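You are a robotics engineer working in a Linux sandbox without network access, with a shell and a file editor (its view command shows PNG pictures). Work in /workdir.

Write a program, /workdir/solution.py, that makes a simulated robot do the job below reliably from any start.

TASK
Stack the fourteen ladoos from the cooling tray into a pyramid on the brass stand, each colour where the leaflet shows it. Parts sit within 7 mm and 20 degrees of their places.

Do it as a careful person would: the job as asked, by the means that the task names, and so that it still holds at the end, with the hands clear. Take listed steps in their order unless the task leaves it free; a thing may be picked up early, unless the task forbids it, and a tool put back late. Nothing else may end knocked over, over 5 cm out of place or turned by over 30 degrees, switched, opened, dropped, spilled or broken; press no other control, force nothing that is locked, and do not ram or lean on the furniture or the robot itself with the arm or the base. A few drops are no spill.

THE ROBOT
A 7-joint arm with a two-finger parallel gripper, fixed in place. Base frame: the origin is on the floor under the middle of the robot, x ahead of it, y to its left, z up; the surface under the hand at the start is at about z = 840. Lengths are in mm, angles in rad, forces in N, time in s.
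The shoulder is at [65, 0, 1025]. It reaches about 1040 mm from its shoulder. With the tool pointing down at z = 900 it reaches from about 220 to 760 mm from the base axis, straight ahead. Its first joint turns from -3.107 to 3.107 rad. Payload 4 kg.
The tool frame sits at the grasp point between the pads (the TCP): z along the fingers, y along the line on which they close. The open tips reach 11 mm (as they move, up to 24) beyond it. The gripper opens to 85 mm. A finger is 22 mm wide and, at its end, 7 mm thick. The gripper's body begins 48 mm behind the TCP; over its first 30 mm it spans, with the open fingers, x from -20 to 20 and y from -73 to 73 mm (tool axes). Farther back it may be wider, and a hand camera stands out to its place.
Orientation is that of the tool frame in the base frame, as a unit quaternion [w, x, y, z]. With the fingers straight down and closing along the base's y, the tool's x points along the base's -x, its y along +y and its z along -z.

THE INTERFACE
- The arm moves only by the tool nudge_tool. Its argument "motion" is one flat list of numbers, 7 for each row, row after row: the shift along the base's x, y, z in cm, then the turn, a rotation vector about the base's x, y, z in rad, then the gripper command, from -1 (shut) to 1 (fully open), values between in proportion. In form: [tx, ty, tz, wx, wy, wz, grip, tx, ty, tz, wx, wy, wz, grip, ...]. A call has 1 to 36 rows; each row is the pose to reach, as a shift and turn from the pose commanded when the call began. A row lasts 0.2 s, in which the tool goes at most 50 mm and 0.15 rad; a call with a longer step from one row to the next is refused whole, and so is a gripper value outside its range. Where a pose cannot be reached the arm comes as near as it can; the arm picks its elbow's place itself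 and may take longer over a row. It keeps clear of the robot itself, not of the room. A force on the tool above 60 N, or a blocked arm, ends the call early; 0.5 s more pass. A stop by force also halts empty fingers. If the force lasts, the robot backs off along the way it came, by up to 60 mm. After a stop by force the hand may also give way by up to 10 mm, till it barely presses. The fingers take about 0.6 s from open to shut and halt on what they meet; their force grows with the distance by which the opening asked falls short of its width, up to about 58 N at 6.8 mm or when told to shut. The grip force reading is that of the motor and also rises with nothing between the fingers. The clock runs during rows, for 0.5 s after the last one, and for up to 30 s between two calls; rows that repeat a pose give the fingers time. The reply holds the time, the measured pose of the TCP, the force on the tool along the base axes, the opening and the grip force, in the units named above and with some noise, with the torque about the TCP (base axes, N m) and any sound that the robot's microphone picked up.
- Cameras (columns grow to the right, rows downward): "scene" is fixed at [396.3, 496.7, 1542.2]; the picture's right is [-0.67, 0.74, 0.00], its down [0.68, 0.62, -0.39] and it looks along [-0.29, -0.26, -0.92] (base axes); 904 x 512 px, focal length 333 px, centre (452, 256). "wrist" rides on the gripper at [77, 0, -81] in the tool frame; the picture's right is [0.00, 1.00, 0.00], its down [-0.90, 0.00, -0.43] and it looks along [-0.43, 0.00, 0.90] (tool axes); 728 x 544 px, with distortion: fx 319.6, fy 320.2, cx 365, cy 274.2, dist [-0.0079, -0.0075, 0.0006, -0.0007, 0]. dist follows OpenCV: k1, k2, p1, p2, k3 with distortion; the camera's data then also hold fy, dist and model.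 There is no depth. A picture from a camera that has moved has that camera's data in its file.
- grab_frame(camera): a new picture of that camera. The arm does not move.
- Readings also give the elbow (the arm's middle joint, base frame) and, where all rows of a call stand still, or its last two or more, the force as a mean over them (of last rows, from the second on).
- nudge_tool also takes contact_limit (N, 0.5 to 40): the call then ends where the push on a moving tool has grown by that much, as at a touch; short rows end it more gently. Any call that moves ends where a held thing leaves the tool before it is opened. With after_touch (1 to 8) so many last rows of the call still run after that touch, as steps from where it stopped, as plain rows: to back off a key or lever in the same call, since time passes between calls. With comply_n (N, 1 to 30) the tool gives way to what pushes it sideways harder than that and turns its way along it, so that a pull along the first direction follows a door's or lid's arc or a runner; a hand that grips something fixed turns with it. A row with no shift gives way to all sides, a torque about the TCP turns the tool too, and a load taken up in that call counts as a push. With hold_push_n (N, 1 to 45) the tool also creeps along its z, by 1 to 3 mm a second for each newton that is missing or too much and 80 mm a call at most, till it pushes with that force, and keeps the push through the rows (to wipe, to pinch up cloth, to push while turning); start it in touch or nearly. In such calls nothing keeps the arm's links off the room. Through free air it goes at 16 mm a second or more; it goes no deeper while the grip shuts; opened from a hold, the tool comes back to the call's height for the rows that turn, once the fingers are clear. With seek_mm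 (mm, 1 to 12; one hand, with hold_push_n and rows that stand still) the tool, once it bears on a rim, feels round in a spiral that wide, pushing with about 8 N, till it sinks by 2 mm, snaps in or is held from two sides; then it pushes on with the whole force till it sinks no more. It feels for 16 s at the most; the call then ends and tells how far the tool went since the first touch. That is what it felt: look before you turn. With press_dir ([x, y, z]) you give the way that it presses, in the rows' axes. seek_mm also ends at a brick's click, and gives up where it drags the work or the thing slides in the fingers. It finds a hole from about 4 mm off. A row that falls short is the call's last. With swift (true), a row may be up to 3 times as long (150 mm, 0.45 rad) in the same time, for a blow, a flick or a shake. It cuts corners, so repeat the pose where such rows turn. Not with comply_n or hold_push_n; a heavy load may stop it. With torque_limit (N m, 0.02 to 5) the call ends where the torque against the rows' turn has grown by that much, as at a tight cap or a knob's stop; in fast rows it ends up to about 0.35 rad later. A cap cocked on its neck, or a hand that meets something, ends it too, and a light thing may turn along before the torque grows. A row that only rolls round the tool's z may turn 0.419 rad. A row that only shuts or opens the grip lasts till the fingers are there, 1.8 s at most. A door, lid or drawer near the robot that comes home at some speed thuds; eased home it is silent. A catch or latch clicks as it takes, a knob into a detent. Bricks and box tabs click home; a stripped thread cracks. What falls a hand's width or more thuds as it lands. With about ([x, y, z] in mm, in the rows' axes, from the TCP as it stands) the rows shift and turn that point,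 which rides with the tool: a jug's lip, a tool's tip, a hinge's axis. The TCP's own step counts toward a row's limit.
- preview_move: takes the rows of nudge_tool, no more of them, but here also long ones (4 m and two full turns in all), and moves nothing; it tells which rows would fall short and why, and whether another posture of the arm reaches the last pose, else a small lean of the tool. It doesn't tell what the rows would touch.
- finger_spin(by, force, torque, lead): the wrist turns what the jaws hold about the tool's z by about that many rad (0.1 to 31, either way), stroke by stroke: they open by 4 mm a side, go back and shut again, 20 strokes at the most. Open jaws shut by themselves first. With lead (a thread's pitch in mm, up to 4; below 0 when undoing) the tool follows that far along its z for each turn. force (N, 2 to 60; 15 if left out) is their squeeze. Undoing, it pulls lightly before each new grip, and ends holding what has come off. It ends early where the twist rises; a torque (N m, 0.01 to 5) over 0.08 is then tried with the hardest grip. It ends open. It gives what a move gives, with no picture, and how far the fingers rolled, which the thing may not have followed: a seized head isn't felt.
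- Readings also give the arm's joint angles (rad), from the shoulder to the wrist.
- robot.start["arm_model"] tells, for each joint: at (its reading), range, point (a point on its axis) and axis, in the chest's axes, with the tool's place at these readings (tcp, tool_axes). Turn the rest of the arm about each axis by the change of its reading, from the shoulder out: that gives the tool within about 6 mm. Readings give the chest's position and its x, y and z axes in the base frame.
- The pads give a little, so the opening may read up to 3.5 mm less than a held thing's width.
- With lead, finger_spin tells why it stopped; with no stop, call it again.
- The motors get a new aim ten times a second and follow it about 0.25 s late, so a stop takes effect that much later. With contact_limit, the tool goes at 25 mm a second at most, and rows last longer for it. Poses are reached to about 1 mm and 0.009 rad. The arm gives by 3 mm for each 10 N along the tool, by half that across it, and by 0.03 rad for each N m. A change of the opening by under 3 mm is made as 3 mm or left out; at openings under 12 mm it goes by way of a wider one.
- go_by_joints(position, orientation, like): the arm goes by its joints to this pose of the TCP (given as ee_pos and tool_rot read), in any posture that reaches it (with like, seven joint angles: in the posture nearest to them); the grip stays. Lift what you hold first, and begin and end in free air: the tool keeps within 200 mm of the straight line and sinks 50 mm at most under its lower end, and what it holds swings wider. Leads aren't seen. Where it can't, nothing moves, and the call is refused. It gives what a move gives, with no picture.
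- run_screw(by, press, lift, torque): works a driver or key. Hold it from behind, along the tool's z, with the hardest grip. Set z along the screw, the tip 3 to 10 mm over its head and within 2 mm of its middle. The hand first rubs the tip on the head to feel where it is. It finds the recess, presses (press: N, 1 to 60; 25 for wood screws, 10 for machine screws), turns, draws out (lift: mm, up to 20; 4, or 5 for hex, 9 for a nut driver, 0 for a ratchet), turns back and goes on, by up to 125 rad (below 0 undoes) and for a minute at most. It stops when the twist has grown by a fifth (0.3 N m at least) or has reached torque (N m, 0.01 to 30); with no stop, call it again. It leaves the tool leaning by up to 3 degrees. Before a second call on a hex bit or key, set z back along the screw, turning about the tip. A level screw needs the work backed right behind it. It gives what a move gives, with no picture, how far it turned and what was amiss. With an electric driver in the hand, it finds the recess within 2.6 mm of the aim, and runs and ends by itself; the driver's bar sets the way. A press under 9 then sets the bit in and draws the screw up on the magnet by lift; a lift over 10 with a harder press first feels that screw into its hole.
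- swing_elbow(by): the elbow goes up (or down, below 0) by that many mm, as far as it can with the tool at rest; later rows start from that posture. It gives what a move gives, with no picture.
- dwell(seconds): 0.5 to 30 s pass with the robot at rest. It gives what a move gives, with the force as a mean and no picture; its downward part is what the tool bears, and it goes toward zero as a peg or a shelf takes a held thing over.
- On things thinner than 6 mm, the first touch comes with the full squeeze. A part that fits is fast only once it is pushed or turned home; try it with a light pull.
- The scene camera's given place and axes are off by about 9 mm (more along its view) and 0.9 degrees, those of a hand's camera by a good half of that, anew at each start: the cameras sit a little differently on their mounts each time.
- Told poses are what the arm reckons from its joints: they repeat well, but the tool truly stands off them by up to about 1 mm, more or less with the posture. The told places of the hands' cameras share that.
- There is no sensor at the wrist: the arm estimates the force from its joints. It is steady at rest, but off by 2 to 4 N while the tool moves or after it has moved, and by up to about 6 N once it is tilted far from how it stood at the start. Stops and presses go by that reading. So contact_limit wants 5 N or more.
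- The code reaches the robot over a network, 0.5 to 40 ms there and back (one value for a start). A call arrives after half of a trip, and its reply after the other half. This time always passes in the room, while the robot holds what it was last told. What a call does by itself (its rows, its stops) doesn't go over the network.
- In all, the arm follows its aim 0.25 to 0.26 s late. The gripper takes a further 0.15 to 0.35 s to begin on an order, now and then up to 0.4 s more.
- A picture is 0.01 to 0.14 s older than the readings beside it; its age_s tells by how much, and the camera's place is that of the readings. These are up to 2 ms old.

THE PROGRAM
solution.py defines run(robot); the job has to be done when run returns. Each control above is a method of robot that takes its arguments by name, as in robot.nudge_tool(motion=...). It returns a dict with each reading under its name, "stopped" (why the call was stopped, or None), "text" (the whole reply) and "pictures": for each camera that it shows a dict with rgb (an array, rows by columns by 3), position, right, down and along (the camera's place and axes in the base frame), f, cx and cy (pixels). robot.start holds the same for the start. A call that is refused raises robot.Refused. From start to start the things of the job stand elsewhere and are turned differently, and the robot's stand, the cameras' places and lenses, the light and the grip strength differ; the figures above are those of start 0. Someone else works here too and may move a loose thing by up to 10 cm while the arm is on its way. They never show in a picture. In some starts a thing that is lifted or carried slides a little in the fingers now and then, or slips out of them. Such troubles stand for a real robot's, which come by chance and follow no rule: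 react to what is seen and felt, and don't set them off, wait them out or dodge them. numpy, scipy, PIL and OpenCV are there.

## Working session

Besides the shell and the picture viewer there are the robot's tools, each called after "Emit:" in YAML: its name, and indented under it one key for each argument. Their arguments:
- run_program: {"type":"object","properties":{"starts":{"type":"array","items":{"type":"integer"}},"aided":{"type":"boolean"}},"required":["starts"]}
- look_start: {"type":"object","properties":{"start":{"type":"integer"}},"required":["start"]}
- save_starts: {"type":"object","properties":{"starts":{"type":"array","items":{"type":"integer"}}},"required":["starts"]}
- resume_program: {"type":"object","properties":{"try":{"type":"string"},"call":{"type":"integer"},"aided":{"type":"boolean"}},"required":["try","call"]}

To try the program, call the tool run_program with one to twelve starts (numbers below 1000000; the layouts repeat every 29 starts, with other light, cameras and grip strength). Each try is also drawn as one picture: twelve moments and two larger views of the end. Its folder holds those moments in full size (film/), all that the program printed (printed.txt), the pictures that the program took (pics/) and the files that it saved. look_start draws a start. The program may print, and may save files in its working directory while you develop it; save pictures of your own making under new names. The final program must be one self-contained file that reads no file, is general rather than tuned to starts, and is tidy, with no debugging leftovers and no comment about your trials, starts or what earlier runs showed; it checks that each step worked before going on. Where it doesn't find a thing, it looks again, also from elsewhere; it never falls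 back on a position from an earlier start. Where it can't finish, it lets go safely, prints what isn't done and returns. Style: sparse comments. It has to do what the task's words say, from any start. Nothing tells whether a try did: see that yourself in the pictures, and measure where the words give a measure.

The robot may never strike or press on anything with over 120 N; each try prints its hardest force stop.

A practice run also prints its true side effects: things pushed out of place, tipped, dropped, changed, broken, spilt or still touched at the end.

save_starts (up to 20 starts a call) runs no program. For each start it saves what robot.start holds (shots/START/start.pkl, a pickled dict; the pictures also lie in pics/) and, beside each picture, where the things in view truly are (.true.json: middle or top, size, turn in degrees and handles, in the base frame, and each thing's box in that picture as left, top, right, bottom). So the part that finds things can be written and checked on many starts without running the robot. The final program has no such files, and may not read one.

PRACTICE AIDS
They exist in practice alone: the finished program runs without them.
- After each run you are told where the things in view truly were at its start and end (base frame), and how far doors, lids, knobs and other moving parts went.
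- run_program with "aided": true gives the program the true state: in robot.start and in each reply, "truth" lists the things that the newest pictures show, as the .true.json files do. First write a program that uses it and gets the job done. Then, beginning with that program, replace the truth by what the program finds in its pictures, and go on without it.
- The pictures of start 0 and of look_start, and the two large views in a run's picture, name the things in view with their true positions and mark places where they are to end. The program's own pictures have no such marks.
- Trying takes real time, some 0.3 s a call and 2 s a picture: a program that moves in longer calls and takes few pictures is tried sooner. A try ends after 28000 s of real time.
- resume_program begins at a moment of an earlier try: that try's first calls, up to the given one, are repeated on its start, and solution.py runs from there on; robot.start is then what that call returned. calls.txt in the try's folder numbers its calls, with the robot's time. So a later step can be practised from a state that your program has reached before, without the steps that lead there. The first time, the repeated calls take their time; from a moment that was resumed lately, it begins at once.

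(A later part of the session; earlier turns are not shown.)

```bash
cd /workdir && ls && ls dev runs | head -100 && cat dev/motion.py
```

```text
dev
pics
runs
shots
solution.py
start0
dev:
aided.py
e1.py
e2.py
e3.py
e4.py
fk.py
geo.py
leaf.png
lib.py
m_scene0.png
m_scene1.png
m_wrist0.png
m_wrist1.png
mont.py
motion.py
sheet.py
v.png
v2.png

runs:
002_start1
004_start7
005_start7
006_start7
007_start7
008_start7
009_start12
009_start5
009_start7
010_start12
010_start5
011_start12
011_start8
012_start12
012_start8
013_start16
013_start22
014_start0
014_start15
014_start16
014_start17
014_start22
014_start26
import itertools

import cv2
import numpy as np
from scipy.optimize import least_squares
from scipy.spatial.transform import Rotation

UP = np.array([0.0, 0.0, 1.0])
COUNTER = 840.0
RADIUS = 20.0
PITCH = 44.0
RISE = np.sqrt(4 * RADIUS ** 2 - PITCH ** 2 / 2)
TRAY_SEAT = COUNTER + 24
STAND_SEAT = COUNTER + 36

# Openings. Asking for 2 mm under a ladoo's width sets off a squeeze that crushes it.
OPEN, HOLD, RELEASE = 54.0, 38.35, 46.0
TIP = 22.0
REACH = 700.0

# The leaflet's steps: layer, row (+ is back), column (+ is left), kind.
LEAFLET = [
    (0, 1, 0, "besan"), (0, 1, -1, "date"), (0, 1, 1, "date"),
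    (0, 0, 0, "besan"), (0, 0, -1, "besan"), (0, 0, 1, "besan"),
    (0, -1, 0, "besan"), (0, -1, -1, "date"), (0, -1, 1, "date"),
    (1, 0.5, -0.5, "besan"), (1, 0.5, 0.5, "coconut"),
    (1, -0.5, -0.5, "coconut"), (1, -0.5, 0.5, "besan"),
    (2, 0, 0, "saffron"),
]


def turn(yaw):
    return Rotation.from_euler("z", yaw).as_matrix()


def attitude(heading, lean=0.0, roll=0.0):
    """Fingers down, camera towards the heading; a lean swings the tips that way."""
    return Rotation.from_euler("ZYX", [heading, -lean, np.pi + roll]).as_matrix()


def hand_boxes(opening):
    """The hand as boxes (low corner, high corner) in the tool frame."""
    pad = opening / 2
    tip = TIP - 0.15 * (opening - 40)
    return np.array([
        [[-11, pad, -16], [11, pad + 7, tip]], [[-11, -pad - 7, -16], [11, -pad, tip]],
        [[-10, pad, -16], [10, pad + 13, tip - 4]], [[-10, -pad - 13, -16], [10, -pad, tip - 4]],
        [[-20, -pad - 28, -45], [20, pad + 28, -16]],
        [[-20, -64, -70], [20, 64, -45]],
        [[-20, -71, -95], [20, 71, -70]],
        [[-56, -46, -330], [46, 46, -95]],
        [[60, -15, -112], [105, 15, -70]],
        [[35, -48, -175], [76, 48, -135]],
    ], float)


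def hand_corners(pos, rot, opening):
    boxes = hand_boxes(opening)
    picks = np.array(list(itertools.product((0, 1), repeat=3)))
    return boxes[:, picks, np.arange(3)].reshape(-1, 3) @ rot.T + pos


def hand_distance(pos, rot, opening, points):
    """The least distance between the hand and any of the points."""
    if not len(points):
        return np.inf
    boxes = hand_boxes(opening)
    local = ((np.asarray(points) - pos) @ rot)[:, None]
    outside = np.maximum(np.maximum(boxes[:, 0] - local, local - boxes[:, 1]), 0)
    return np.linalg.norm(outside, axis=2).min()


class Arm:
    def __init__(self, robot):
        self.robot = robot
        self.grip = robot.start["opening"]
        model = robot.start["arm_model"]
        self.shoulder = np.array(model["point"][0]) * [1, 1, 0] + robot.start["chest position"]
        self.hand_length = np.linalg.norm(np.subtract(model["tcp"], model["point"][5]))
        self.take(robot.start, True)

    def take(self, reply, reset=False):
        self.reply = reply
        self.pos = np.array(reply["ee_pos"], float)
        self.rot = Rotation.from_quat(np.roll(reply["tool_rot"], -1)).as_matrix()
        if reset:
            self.aim, self.aim_rot = self.pos, self.rot

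    def stretch(self, pos, rot):
        return np.linalg.norm(pos - rot[:, 2] * self.hand_length - self.shoulder)

    def move(self, *legs, grip=None, touch=None):
        """Runs legs of (position, attitude, mm a row); false if the arm was stopped."""
        self.grip = self.grip if grip is None else grip
        poses, at, at_rot = [], self.aim, self.aim_rot
        for pos, rot, step in legs:
            swing = Rotation.from_matrix(rot @ at_rot.T).as_rotvec()
            rows = int(max(np.linalg.norm(pos - at) / step, np.linalg.norm(swing) / 0.13)) + 1
            for part in np.arange(1, rows + 1) / rows:
                poses.append((at + part * (pos - at), Rotation.from_rotvec(part * swing).as_matrix() @ at_rot))
            poses.append((pos, rot))
            at, at_rot = pos, rot
        poses = poses or [(at, at_rot)] * 4
        limit = {} if touch is None else {"contact_limit": touch}
        while poses:
            motion = []
            while poses and len(motion) < 36 * 7:
                swing = Rotation.from_matrix(poses[0][1] @ self.aim_rot.T).as_rotvec()
                if np.linalg.norm(swing) > 2.8:
                    break
                at, at_rot = poses.pop(0)
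                motion += [*(at - self.aim) / 10, *swing, min(1.0, self.grip / 42.5 - 1)]
            reply = self.robot.nudge_tool(motion=[float(x) for x in motion], **limit)
            self.take(reply, bool(reply["stopped"]))
            if reply["stopped"]:
                return False
            # The commanded pose isn't told: keep its estimate tied to the readings.
            lag = self.pos - at
            gain = 1.0 if np.linalg.norm(lag) > 3 else 0.25
            twist = Rotation.from_matrix(self.rot @ at_rot.T).as_rotvec()
            self.aim = at + gain * lag
            self.aim_rot = Rotation.from_rotvec(gain * twist).as_matrix() @ at_rot
        return True
```

```bash
cd /workdir && cat dev/aided.py && cat dev/geo.py dev/sheet.py
```

```text
import pickle
class Job:
    def __init__(s,robot):
        s.robot=robot; s.arm=Arm(robot); s.log=[]; s.known={}
    def look(s,tag,cam='wrist'):
        r=s.robot.grab_frame(camera=cam); p=dict(r['pictures'][cam]); p['png']=cv2.imencode('.png',p.pop('rgb'))[1]
        s.truth=r['truth']
        s.log.append(dict(tag=tag,cam=cam,pic=p,truth=r['truth'],pos=s.arm.pos,rot=s.arm.rot,opening=s.arm.reply['opening'],t=s.arm.reply['time_s'],q=s.arm.reply['joint angles'],elbow=s.arm.reply['elbow']))
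        for t in r['truth']:
            if 'stand' in t['name']:
                S=np.array(t['centre'])*[1,1,0]; az=np.arctan2(S[1],S[0]); y=np.radians(t['yaw']); y=az+(y-az+np.pi/4)%(np.pi/2)-np.pi/4
                if hasattr(s,'S') and np.linalg.norm(S-s.S)>2: print('STAND MOVED',tag,s.S,S)
                s.S=S; s.yaw=y
            if not t['name'].endswith('ladoo'):
                if t['name'] in s.known and np.linalg.norm(np.subtract(t['centre'],s.known[t['name']]))>3: print('MOVED',tag,t['name'],s.known[t['name']],t['centre'],t['yaw'])
                s.known[t['name']]=t['centre']
        return [([k for k in ('besan','date','coconut','saffron') if k in t['name']][0],np.array(t['centre'])) for t in r['truth'] if t['name'].endswith('ladoo')]
    def at(s,u,v,z): return s.S+turn(s.yaw)@[u,v,z]
    def att(s,h,l=0,r=0): return attitude(s.yaw+np.radians(h),np.radians(l),np.radians(r))
    def seat(s,k):
        l,i,j,_=LEAFLET[k]; return s.at(i*PITCH,j*PITCH,STAND_SEAT+l*RISE)
    def set_down(s,k,held,placed):
        best=None
        for h in (0,-45,45,-90,90):
            R=s.att(h)
            for drop in np.arange(.5,8,.5):
                p=s.seat(k)+drop*UP-R@held
                c=min(hand_distance(p,R,o,placed) for o in (40,RELEASE))-RADIUS
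                score=min(c,4)-.6*drop-abs(h)*.002
                if best is None or score>best[0]: best=(score,p,R,h,drop,c)
        return best
    def grasp(s,B,held,others,h0):
        best=None; V=turn(s.yaw)[:,1]
        for h,l,r in itertools.product(range(-90,91,15),(-10,0,10,15,20,25,30),(0,-8,8)):
            R=s.att(h,l,r); p=B-R@held
            wall=s.wall-(hand_corners(p,R,OPEN)@V).max()
            near=hand_distance(p,R,OPEN,others)-RADIUS
            st=max(s.arm.stretch(p,R),s.arm.stretch(p+60*UP,R),s.arm.stretch(p-70*R[:,2],R))
            cost=max(0,25-wall)**2+2*max(0,9-near)**2+max(0,st-REACH)**2+(l/6)**2+(r/2)**2+((h-h0)/40)**2
            if best is None or cost<best[0]: best=(cost,p,R,(h,l,r),round(wall),round(near),round(st))
        return best
    def run(s):
        a=s.arm; robot=s.robot
        s.look('start','scene'); s.look('start')
        if not hasattr(s,'S'):
            az=.6; a.move((np.array([400*np.cos(az)+60,400*np.sin(az),1100]),a.rot,40)); s.look('search')
        V=turn(s.yaw)[:,1]; s.wall=s.S@V+398
        P=s.at(-50,30,1040); left=(a.pos-s.S)@V
        if left>130: a.move((a.pos+(P-a.pos)*(left-130)/(left-30)*[1,1,0]+max(0,1040-a.pos[2])*UP,a.rot,45))
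        az=np.arctan2(P[1],P[0]-60)
        r=robot.go_by_joints(position=P.tolist(),orientation=np.roll(Rotation.from_matrix(s.att(0)).as_quat(),1).tolist(),like=[az,.35,0,1.4,0,1.4,0]); a.take(r,True)
        print('joints',r['joint angles'],r['stopped'])
        s.look('cal0')
        for n,(u,v,z,h,l) in enumerate(((0,-30,960,90,0),(-40,0,935,0,0),(0,40,960,-90,0),(70,220,1060,-90,0),(60,230,990,0,20))):
            a.move((s.at(u,v,z),s.att(h,l),45),grip=85.); L=s.look('cal%d'%(n+1))
            if n==3: loose=L
        print(len(loose))
        placed=[]; lost=0
        for k,(layer,i,j,kind) in enumerate(LEAFLET):
            opts=[np.array([x,0,TIP-d]) for x in (0,4.) for d in (5.,6.,7.5)]
            held=max(opts,key=lambda h:s.set_down(k,h,placed)[0]-.3*h[0]-.55*h[2]); h0=s.set_down(k,held,placed)[3]
            c=[n for n,l in enumerate(loose) if l[0]==kind]
            if not c: print('none left'); break
            n=min(c,key=lambda n:np.linalg.norm(loose[n][1]-s.S)); B=loose.pop(n)[1]
            for tr in range(3):
                g=s.grasp(B,held,[l[1] for l in loose]+placed,h0); _,p,R=g[:3]
                a.move((p-70*R[:,2],R,45),grip=OPEN); L=s.look('hover%d'%k)
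                B2=min((l[1] for l in L if l[0]==kind),key=lambda c:np.linalg.norm(c-B))
                if np.linalg.norm(B2-B)<3: break
                print('LADOO MOVED',k,B,B2); B=B2; loose=[l for l in L if l[1][2]<870 and l[1] is not B2]
            a.move((p,R,15)); L=s.look('at%d'%k)
            B2=min((l[1] for l in L),key=lambda c:np.linalg.norm(c-B))
            if np.linalg.norm(B2-B)>3: print('MOVED LATE',k,B,B2)
            a.move(grip=HOLD); gf=a.reply['grasp_force']
            _,q,Q,h,drop,c=s.set_down(k,held,placed)
            top=max([TRAY_SEAT]+[x[2] for x in placed]+[STAND_SEAT-10])+52+held[2]
            top=max(top,q[2]+35)
            ok=a.move((p*[1,1,0]+(TRAY_SEAT+52+held[2])*UP,R,20),(q*[1,1,0]+top*UP,Q,30))
            if not ok: print('STOP carry',k,a.reply['stopped'],a.pos,a.reply['time_s'],a.reply['opening'])
            L=s.look('over%d'%k); Bh=min((l[1] for l in L),key=lambda c:np.linalg.norm(c-a.pos)); now=(Bh-a.pos)@a.rot
            if np.linalg.norm(now-held)>15:
                print('LOST',k,kind,now.round(1),[l[1].tolist() for l in L if l[0]==kind]); robot.dwell(seconds=2); s.look('lost','scene')
                a.move((s.at(20,150,1080),s.att(-90),45),grip=85.); L=s.look('lost'); print([l[1].tolist() for l in L if l[0]==kind]); return
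            if np.linalg.norm(now-held)>2.5: print('SLID',k,kind,held,now.round(1)); _,q,Q,h,drop,c=s.set_down(k,now*[1,0,1],placed)
            ok=a.move((q*[1,1,0]+top*UP,Q,30),(q+8*UP,Q,15),(q,Q,4))
            if not ok: print('STOP down',k,a.reply['stopped'],a.pos)
            L=s.look('low%d'%k); Bh=min((l[1] for l in L),key=lambda c:np.linalg.norm(c-a.pos)); now2=(Bh-a.pos)@a.rot; F=a.reply['wrist_force']
            if np.linalg.norm(now2-now)>2.5: print('SLID low',k,now.round(1),now2.round(1))
            a.move(grip=RELEASE)
            a.move((q+40*UP,Q,15),(s.at(-60,0,max(975,q[2]+50)),s.att(0),40)); L=s.look('done%d'%k)
            Bh=min((l[1] for l in L),key=lambda c:np.linalg.norm(c-s.seat(k))); e=Bh-s.seat(k)
            s.log[-1]['note']=(k,kind,held.tolist(),g[3:],h,drop,round(c,1),gf,F,e.round(1).tolist())
            if np.linalg.norm(e)>2.5: print('OFF',s.log[-1]['note'])
            placed.append(s.seat(k))
        a.move((s.at(-60,0,1060),s.att(0),40),grip=85.); s.look('end'); print('finished',a.reply['joint angles'])
def run(robot):
    j=Job(robot)
    try: j.run()
    finally: pickle.dump(j.log,open('log.pkl','wb'))
import sys,json,pickle,numpy as np,cv2
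from PIL import Image
from scipy.optimize import least_squares
from scipy.spatial.transform import Rotation as Rot
def proj(p,X,e=np.zeros(6)):
    A=np.array([p['right'],p['down'],p['along']]); A=Rot.from_rotvec(e[3:]).as_matrix()@A
    c=(X-p['position']-e[:3])@A.T; z=np.maximum(c[...,2],1); x=c[...,0]/z; y=c[...,1]/z
    if 'dist' in p:
        k1,k2,p1,p2,k3=p['dist']; r=np.minimum(x*x+y*y,3); f=1+k1*r+k2*r*r
        x,y=x*f+2*p1*x*y+p2*(r+2*x*x),y*f+p1*(r+2*y*y)+2*p2*x*y
    return np.stack([p['f']*x+p['cx'],p.get('fy',p['f'])*y+p['cy']],-1)
if __name__=='__main__':
  ims=[]
  for i in range(29):
    s=pickle.load(open(f'shots/{i}/start.pkl','rb')); p=s['pictures']['scene']
    th=json.load(open(f'shots/{i}/pics/000_scene.true.json'))['things']; L=[t for t in th if 'ladoo' in t['name']]
    X=np.array([t['centre'] for t in L]); uv=np.array([[(t['box'][0]+t['box'][2])/2,(t['box'][1]+t['box'][3])/2] for t in L])
    e=least_squares(lambda e:np.r_[(proj(p,X,e)-uv).ravel(),e[:3]/9,e[3:]/.015],np.zeros(6)).x
    yaw=np.pi/4 if X[:,1].mean()>400 else 0; U=np.array([np.cos(yaw),np.sin(yaw),0]); V=np.array([-U[1],U[0],0])
    u,v=np.meshgrid(np.arange(1100,250,-3.),np.arange(480,-240,-3.),indexing='ij')
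    m=proj(p,u[...,None]*U+v[...,None]*V+[0,0,840],e).astype(np.float32)
    im=cv2.remap(p['rgb'],m[...,0],m[...,1],1)
    vm=(X@V).max()
    g=im.mean(2)[(u[:,0]>340)&(u[:,0]<430)]; g=np.median(g,0); d=g[:-1]-g[1:]; d[v[0,:-1]<vm+30]=0; d[v[0,:-1]>vm+200]=0
    w=v[0,np.argmax(d)]-1.5
    print(i,round(yaw,2),'u',(X@U).min().round(),(X@U).max().round(),'v',(X@V).min().round(),vm.round(),'wall',w,'gap',(w-vm).round(),'rmax',np.hypot(X[:,0]-60,X[:,1]).max().round(),s['joint angles'])
    cv2.putText(im,str(i),(3,18),0,.6,(255,0,0),2); ims.append(im)
  while len(ims)%8: ims.append(ims[0]*0)
  Image.fromarray(np.vstack([np.hstack(ims[k:k+8]) for k in range(0,len(ims),8)])).save('dev/v.png')
import sys,pickle,numpy as np,cv2
from PIL import Image
out,nc,sc=sys.argv[1],int(sys.argv[2]),float(sys.argv[3]); ims=[]
for f in sys.argv[4:]:
    im=pickle.load(open(f,'rb'))['pic']['rgb'] if f.endswith('pkl') else np.array(Image.open(f).convert('RGB'))
    im=cv2.resize(im,None,fx=sc,fy=sc,interpolation=cv2.INTER_AREA if sc<1 else cv2.INTER_CUBIC)
    if ims and im.shape!=ims[0].shape: im=cv2.resize(im,ims[0].shape[1::-1])
    cv2.putText(im,f.split('/')[-1][:-4],(4,16),0,.55,(255,0,255),2); ims.append(im)
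while len(ims)%nc: ims.append(np.zeros_like(ims[0]))
Image.fromarray(np.vstack([np.hstack(ims[k:k+nc]) for k in range(0,len(ims),nc)])).save(out)
```

```bash
cd /workdir && nproc && free -g && cat > dev/logs.py <<'EOF'
import pickle,numpy as np,cv2,glob
from PIL import Image
def load(run):
    L=pickle.load(open(f'/workdir/runs/{run}/log.pkl','rb'))
    for e in L: e['pic']['rgb']=cv2.imdecode(e['pic']['png'],1)
    return L
def sheet(ims,nc,out='/workdir/dev/v.png',sc=1,names=None):
    ims=[cv2.resize(np.ascontiguousarray(i),None,fx=sc,fy=sc,interpolation=cv2.INTER_AREA if sc<1 else cv2.INTER_CUBIC) for i in ims]
    ims=[i if i.ndim==3 else np.dstack([i]*3) for i in ims]
    ims=[cv2.resize(i,ims[0].shape[1::-1]) for i in ims]
    if names:
        for i,n in zip(ims,names): cv2.putText(i,str(n),(4,16),0,.55,(255,0,255),2)
    while len(ims)%nc: ims.append(ims[0]*0)
    Image.fromarray(np.vstack([np.hstack(ims[k:k+nc]) for k in range(0,len(ims),nc)]).astype(np.uint8)).save(out)
EOF
python -c "
import sys; sys.path.insert(0,'dev')
from logs import *
L=load('014_start22')
print([e['tag'] for e in L])
print({k:v for k,v in L[3]['pic'].items() if k not in('png','rgb')})
print(L[3]['truth'][:2],[t for t in L[3]['truth'] if 'ladoo'!=t['name'][-5:]])
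S=[e for e in L if e['tag'].startswith('cal')]
sheet([e['pic']['rgb'] for e in S],3,names=[e['tag'] for e in S],sc=.9)
"
```

```text
2
               total        used        free      shared  buff/cache   available
Mem:               3           0           3           0           0           3
Swap:              0           0           0
['start', 'start', 'cal0', 'cal1', 'cal2', 'cal3', 'cal4', 'cal5', 'hover0', 'at0', 'over0', 'low0', 'done0', 'hover1', 'at1', 'over1', 'low1', 'done1', 'hover2', 'at2', 'over2', 'low2', 'done2', 'hover3', 'at3', 'over3', 'low3', 'done3', 'hover4', 'at4', 'over4', 'low4', 'done4', 'hover5', 'at5', 'over5', 'low5', 'done5', 'hover6', 'at6', 'over6', 'low6', 'done6', 'hover7', 'at7', 'over7', 'low7', 'done7', 'hover8', 'at8', 'over8', 'low8', 'done8', 'hover9', 'at9', 'over9', 'low9', 'done9', 'hover10', 'at10', 'over10', 'low10', 'done10', 'hover11', 'at11', 'over11', 'low11', 'done11', 'hover12', 'at12', 'over12', 'low12', 'done12', 'hover13', 'at13', 'over13', 'low13', 'done13', 'end']
{'position': array([ 600.5,   46.7, 1040.5]), 'right': array([ 1.0e+00, -5.9e-03, -7.0e-04]), 'down': array([-0.005 , -0.9032,  0.4292]), 'along': array([-0.0032, -0.4292, -0.9032]), 'f': 319.6, 'cx': 365.0, 'cy': 274.2, 'fy': 320.2, 'dist': array([-0.0079, -0.0075,  0.0006, -0.0007,  0.    ]), 'model': 'radial', 'age_s': 0.041}
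[{'name': 'date and nut ladoo', 'centre': [720.0, 266.0, 864.0], 'size': [40.0, 40.0, 40.0], 'yaw': 51.0, 'tilt': 94, 'foot_top_z': [834.0, 894.0]}, {'name': 'almond besan ladoo', 'centre': [720.0, 336.0, 864.0], 'size': [40.0, 40.0, 40.0], 'yaw': -58.0, 'tilt': 26, 'foot_top_z': [836.0, 892.0]}] [{'name': 'square brass sweet stand', 'centre': [600.0, 0.0, 852.0], 'size': [156.0, 156.0, 25.0], 'yaw': -90.0, 'tilt': 0, 'foot_top_z': [840.0, 865.0]}, {'name': 'steel sugar bowl', 'centre': [600.0, -210.0, 871.0], 'size': [140.0, 136.0, 62.0], 'yaw': -90.0, 'tilt': 0, 'foot_top_z': [840.0, 902.0]}]
```

View /workdir/dev/v.png

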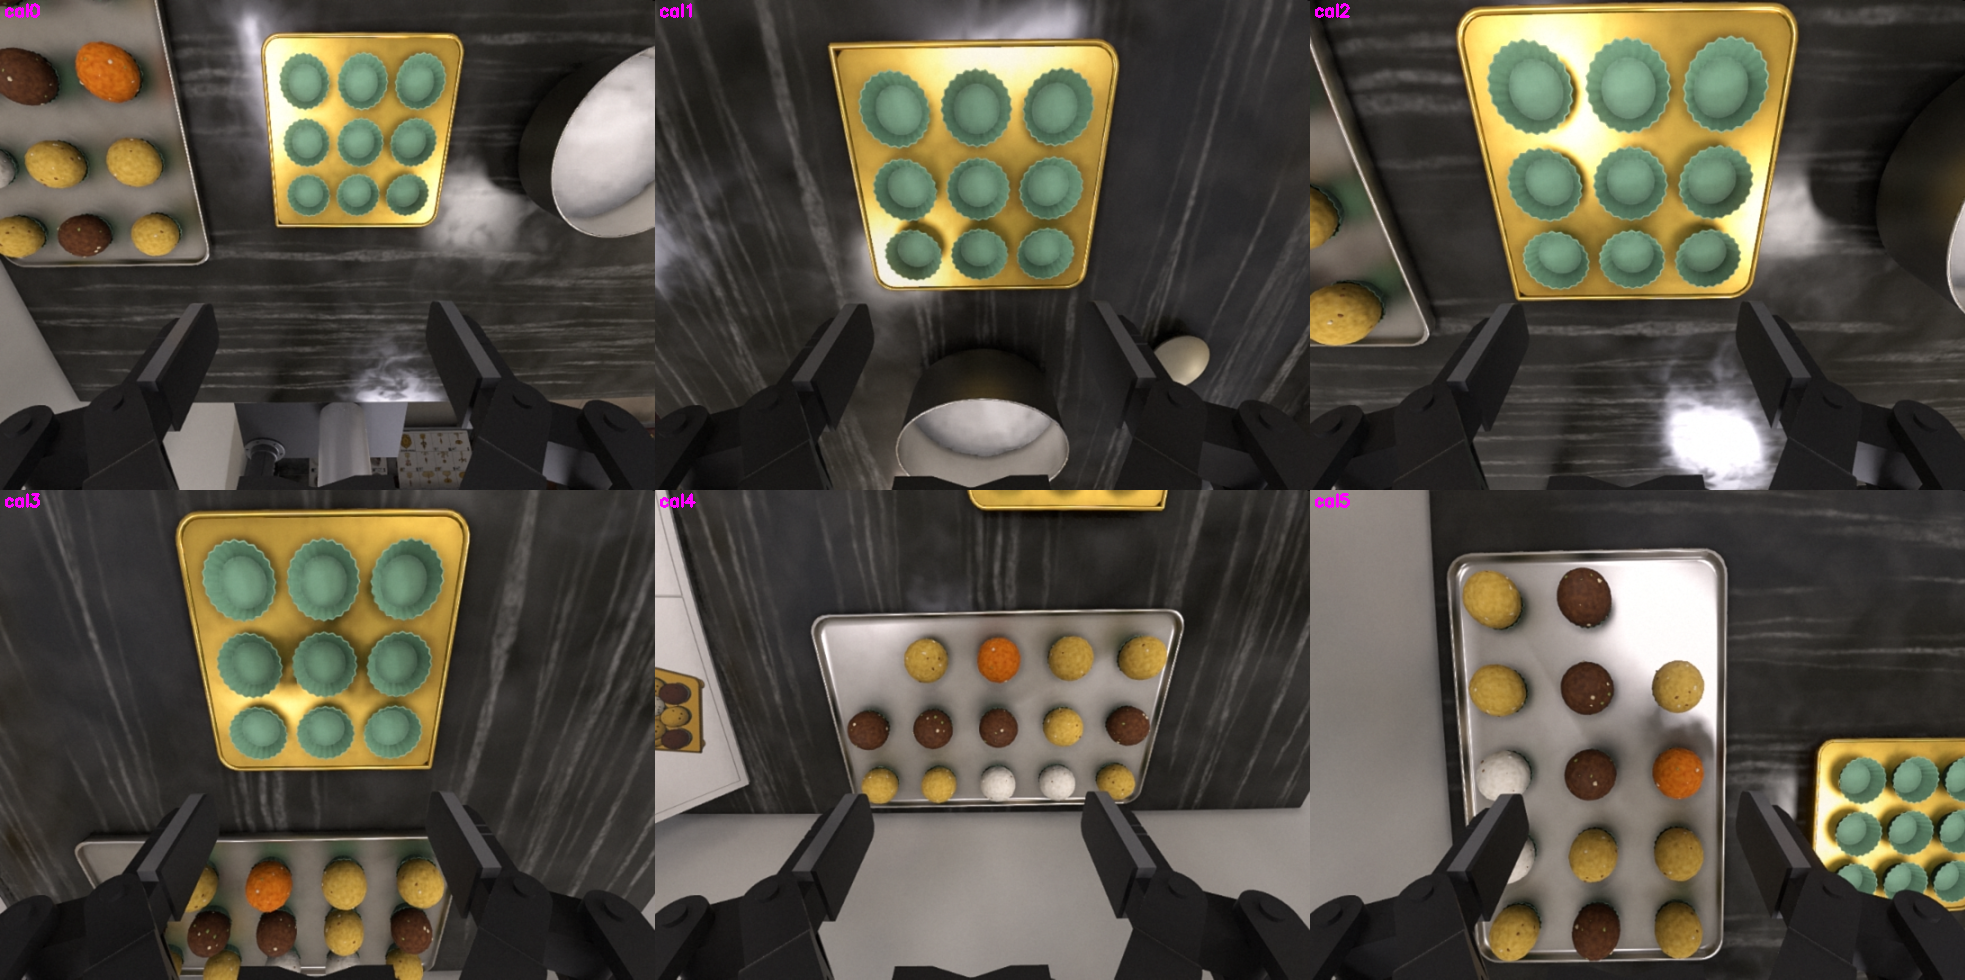

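```bash
cd /workdir && python -c "
import sys; sys.path.insert(0,'dev')
from logs import *
L=load('014_start15')
S=[e for e in L if e['tag'] in [a+str(k) for k in (2,10,12,13) for a in ('hover','at','over','low','done')]]
sheet([e['pic']['rgb'] for e in S],5,names=[e['tag'] for e in S],sc=.55)
for e in L:
    if 'note' in e: print(e['note'])
"
```

```text
(0, 'besan', [0.0, 0.0, 14.5], ((0, 0, 0), 183, 10, 551), 0, np.float64(0.5), inf, 4.1, [0.1, 1.8, -0.3], [0.0, 0.0, 0.0])
(1, 'date', [0.0, 0.0, 14.5], ((-60, 0, 0), 112, 11, 502), -90, np.float64(0.5), np.float64(18.6), 2.0, [-1.1, -0.3, 0.0], [1.0, -1.0, 0.0])
(2, 'date', [0.0, 0.0, 14.5], ((-60, 0, 0), 113, 11, 623), -90, np.float64(0.5), np.float64(18.6), 1.7, [1.8, 1.2, 0.3], [1.0, 2.0, 0.0])
(3, 'besan', [0.0, 0.0, 14.5], ((0, 0, 0), 182, 39, 490), 0, np.float64(0.5), np.float64(14.9), 2.8, [-1.1, -0.5, -0.2], [1.0, 1.0, 0.0])
(4, 'besan', [4.0, 0.0, 14.5], ((45, 0, 0), 170, 15, 673), 45, np.float64(0.5), np.float64(4.1), 4.2, [-1.3, -0.2, 1.8], [0.0, 0.0, 0.0])
(5, 'besan', [4.0, 0.0, 14.5], ((-45, 0, 0), 109, 17, 560), -45, np.float64(0.5), np.float64(4.1), 1.9, [-1.8, 0.5, -1.1], [0.0, 1.0, 0.0])
(6, 'besan', [0.0, 0.0, 14.5], ((0, 0, 0), 42, 37, 523), 0, np.float64(0.5), np.float64(14.9), 3.3, [-1.2, 0.3, 1.0], [-1.0, 1.0, 0.0])
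(7, 'date', [4.0, 0.0, 14.5], ((45, 0, 0), 100, 23, 682), 45, np.float64(0.5), np.float64(4.1), 2.1, [-0.7, 1.6, 1.2], [-1.0, -1.0, 0.0])
(8, 'date', [4.0, 0.0, 14.5], ((0, 10, 0), 114, 10, 687), -45, np.float64(0.5), np.float64(4.1), 1.3, [-0.7, -0.8, -0.5], [-1.0, 1.0, 0.0])
(9, 'besan', [0.0, 0.0, 17.0], ((0, 0, 0), 44, 38, 701), 0, np.float64(1.0), np.float64(3.8), 3.0, [-1.0, 1.4, 0.4], [1.0, -1.0, -2.1])
(10, 'coconut', [0.0, 0.0, 17.0], ((-60, 0, 0), 43, 11, 581), -90, np.float64(1.0), np.float64(3.8), 3.9, [-2.4, 0.0, -0.1], [0.0, 1.0, -2.1])
(11, 'coconut', [0.0, 0.0, 17.0], ((0, 0, 0), 43, 71, 640), 0, np.float64(1.0), np.float64(3.8), 4.9, [0.6, -0.5, -0.6], [-1.0, -1.0, -1.1])
(12, 'besan', [4.0, 0.0, 17.0], ((15, 10, 0), 46, 124, 700), -45, np.float64(3.5), np.float64(4.0), 5.9, [0.3, 0.6, 1.6], [-1.0, 1.0, -1.1])
(13, 'saffron', [0.0, 0.0, 17.0], ((0, 0, 0), 183, 31, 614), 0, np.float64(1.0), np.float64(3.8), 5.5, [-0.2, -0.1, 1.5], [0.0, 0.0, -3.3])
```

View /workdir/dev/v.png

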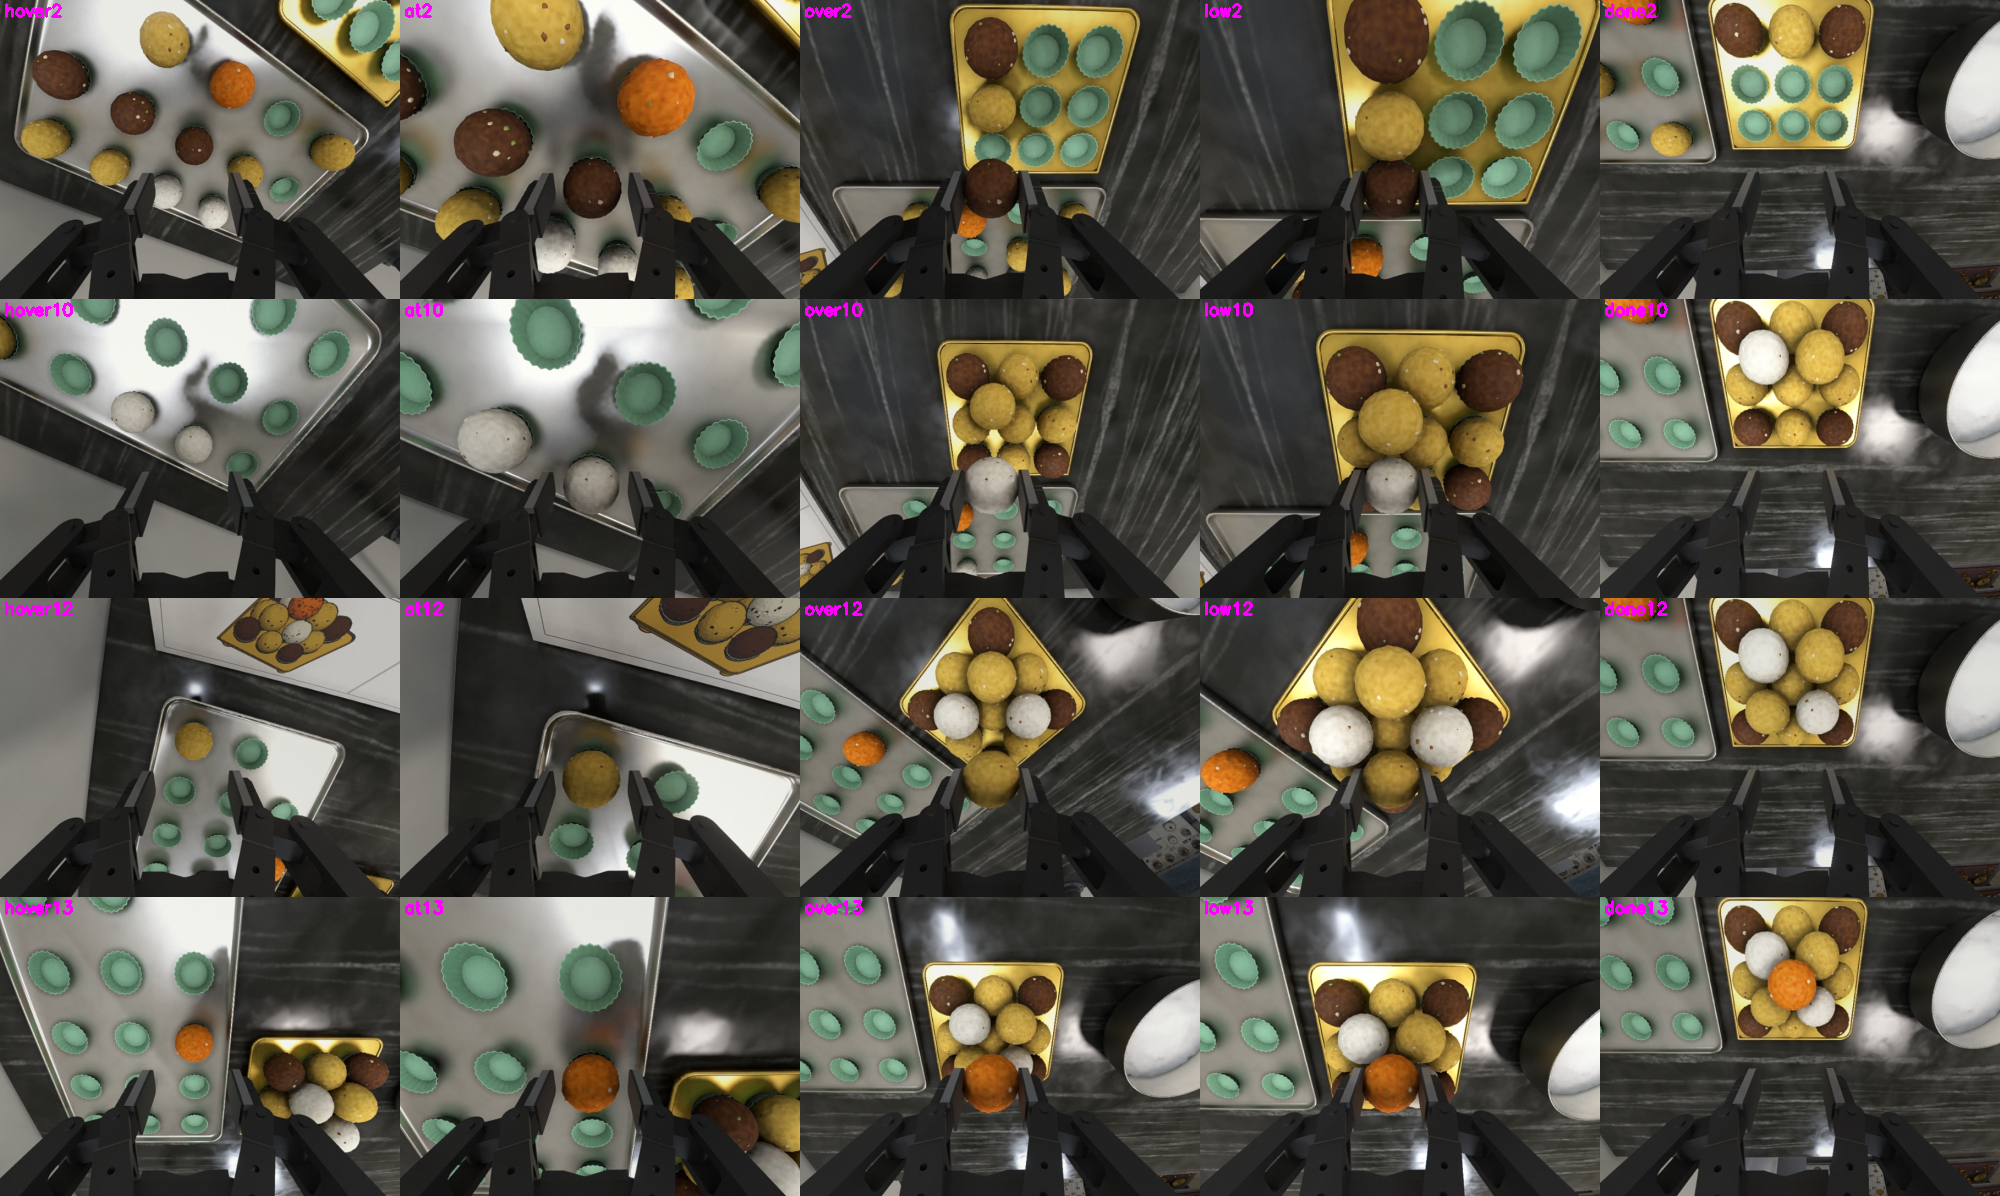

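```bash
cd /workdir && cat > dev/t1.py <<'EOF'
import sys; sys.path.insert(0,'dev')
from logs import *
from scipy.optimize import least_squares
from scipy.spatial.transform import Rotation as Rot
def proj(p,X,e):
    A0=np.array([p['right'],p['down'],p['along']]); A=Rot.from_rotvec(e[3:6]).as_matrix()@A0
    c=(X-p['position']-e[:3]@A0)@A.T; z=np.maximum(c[...,2],1); x=c[...,0]/z; y=c[...,1]/z
    k1,k2,p1,p2,k3=p['dist']; r=np.minimum(x*x+y*y,3); f=1+k1*r+k2*r*r
    x,y=x*f+2*p1*x*y+p2*(r+2*x*x),y*f+p1*(r+2*y*y)+2*p2*x*y
    return np.stack([p['f']*x+p['cx'],p['fy']*y+p['cy']],-1)
ims=[]
for run in sorted(glob.glob('runs/014*')):
    L=load(run[5:]); C=[e for e in L if e['tag'] in('cal0','cal1','cal2','cal3')]
    t=[t for t in C[0]['truth'] if 'stand' in t['name']][0]; S=np.array(t['centre']); yaw=np.radians(t['yaw'])
    R=Rot.from_euler('z',yaw).as_matrix()
    g=np.arange(-100,100.1,.5); u,v=np.meshgrid(g,g,indexing='ij'); P=np.stack([u,v,0*u+865],-1)@R.T+S*[1,1,0]
    obs=[]
    for c in C:
        m=proj(c['pic'],P,np.zeros(6)).astype(np.float32); im=cv2.remap(c['pic']['rgb'],m[...,0],m[...,1],1); ims.append(im)
        f=im.astype(float)+5; gr=(f[...,1]-f[...,0])/f.sum(2)
        n,lab,st,cen=cv2.connectedComponentsWithStats((gr>.025).astype(np.uint8))
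        for k in range(1,n):
            if st[k,4]>2500:
                q=cen[k][::-1]*.5-100; ij=np.round(q/46)
                if abs(ij).max()>1: continue
                obs.append((c['pic'],ij,proj(c['pic'],R@[*q,865]+S*[1,1,0],np.zeros(6)),np.sqrt(st[k,4]/np.pi)/2))
    def res(x):
        Q=Rot.from_euler('z',yaw+x[8]).as_matrix()
        return np.r_[np.concatenate([proj(p,Q@[*(ij*x[9]),x[10]]+[x[6],x[7],0],x[:6])-uv for p,ij,uv,_ in obs]),x[:3]/20,x[3:6]/.04]
    r=least_squares(res,np.r_[np.zeros(6),S[:2],0,46,865])
    print(run,len(obs),r.x[:3].round(1),np.degrees(r.x[3:6]).round(2),(r.x[6:8]-S[:2]).round(2),np.degrees(r.x[8]).round(2),r.x[9:].round(2),'rms',r.fun[:-6].std().round(2),'r',np.mean([o[3] for o in obs]).round(2))
sheet(ims[:12],4)
EOF
python dev/t1.py
```

```text
runs/014_start0 36 [3.1 1.  2.8] [-0.22  0.57 -0.78] [-0.2   0.98] -0.8 [ 44.87 851.32] rms 0.24 r 17.81
runs/014_start15 36 [ 4.3 -1.1  0.5] [ 0.33 -1.28  0.01] [-0.45 -0.36] 0.29 [ 45.17 857.25] rms 0.17 r 18.54
runs/014_start16 36 [-1.8  2.8  6.6] [ 0.38 -0.05 -0.12] [-0.37  0.21] -0.19 [ 44.92 872.06] rms 0.24 r 20.48
runs/014_start17 36 [ 1.8 -1.9  1.9] [-0.16  0.02  0.02] [-0.32  0.4 ] -0.02 [ 45.07 859.33] rms 0.19 r 18.94
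runs/014_start22 36 [2.6 0.3 0.3] [ 0.3  -0.09 -0.45] [-0.3   0.98] -0.04 [ 44.91 865.72] rms 0.19 r 19.01
runs/014_start26 36 [4.7 1.6 1.6] [ 0.72 -0.13  0.19] [-0.56  0.38] 0.18 [ 44.89 866.76] rms 0.55 r 18.66
```

View /workdir/dev/v.png

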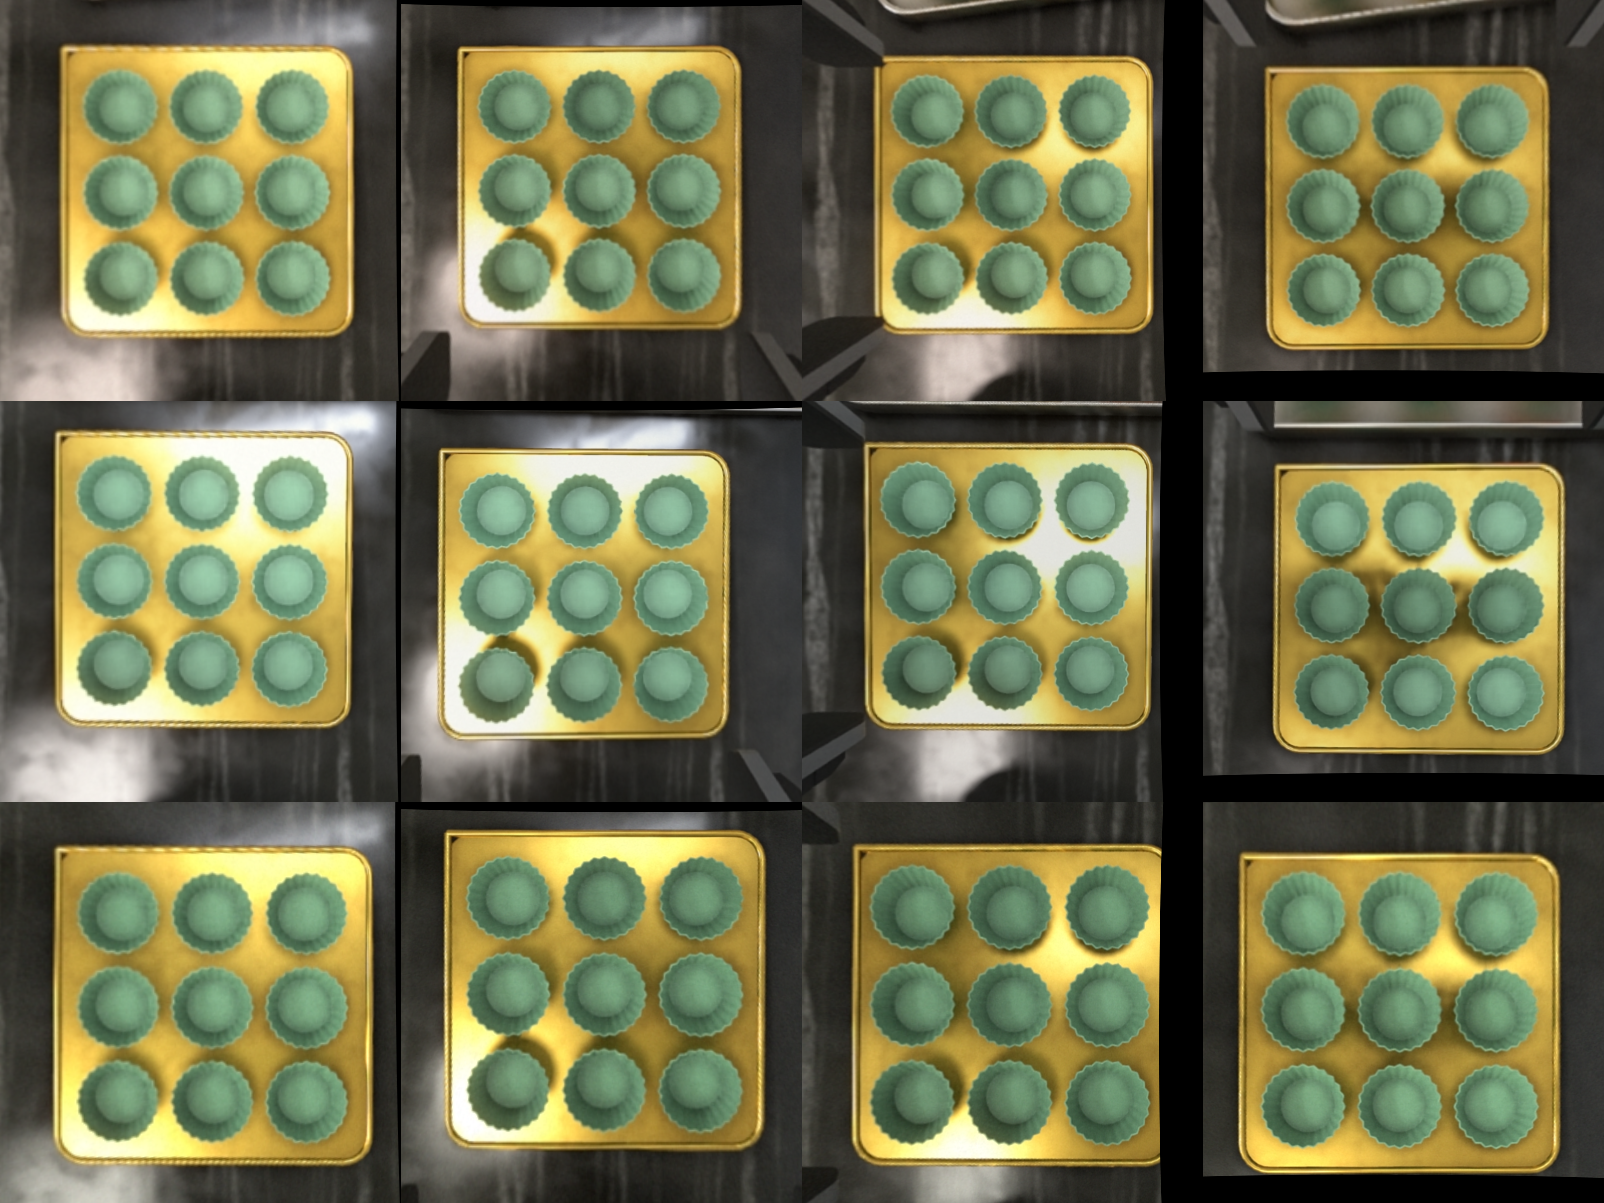

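```bash
cd /workdir && sed -i 's/^PITCH = 44.0/PITCH = 45.0/; s/^RISE = .*/RISE = 23.8/' dev/motion.py && cat dev/motion.py dev/aided.py > solution.py && grep -n "^PITCH\|^RISE" solution.py
```

```text
11:PITCH = 45.0
12:RISE = 23.8
```

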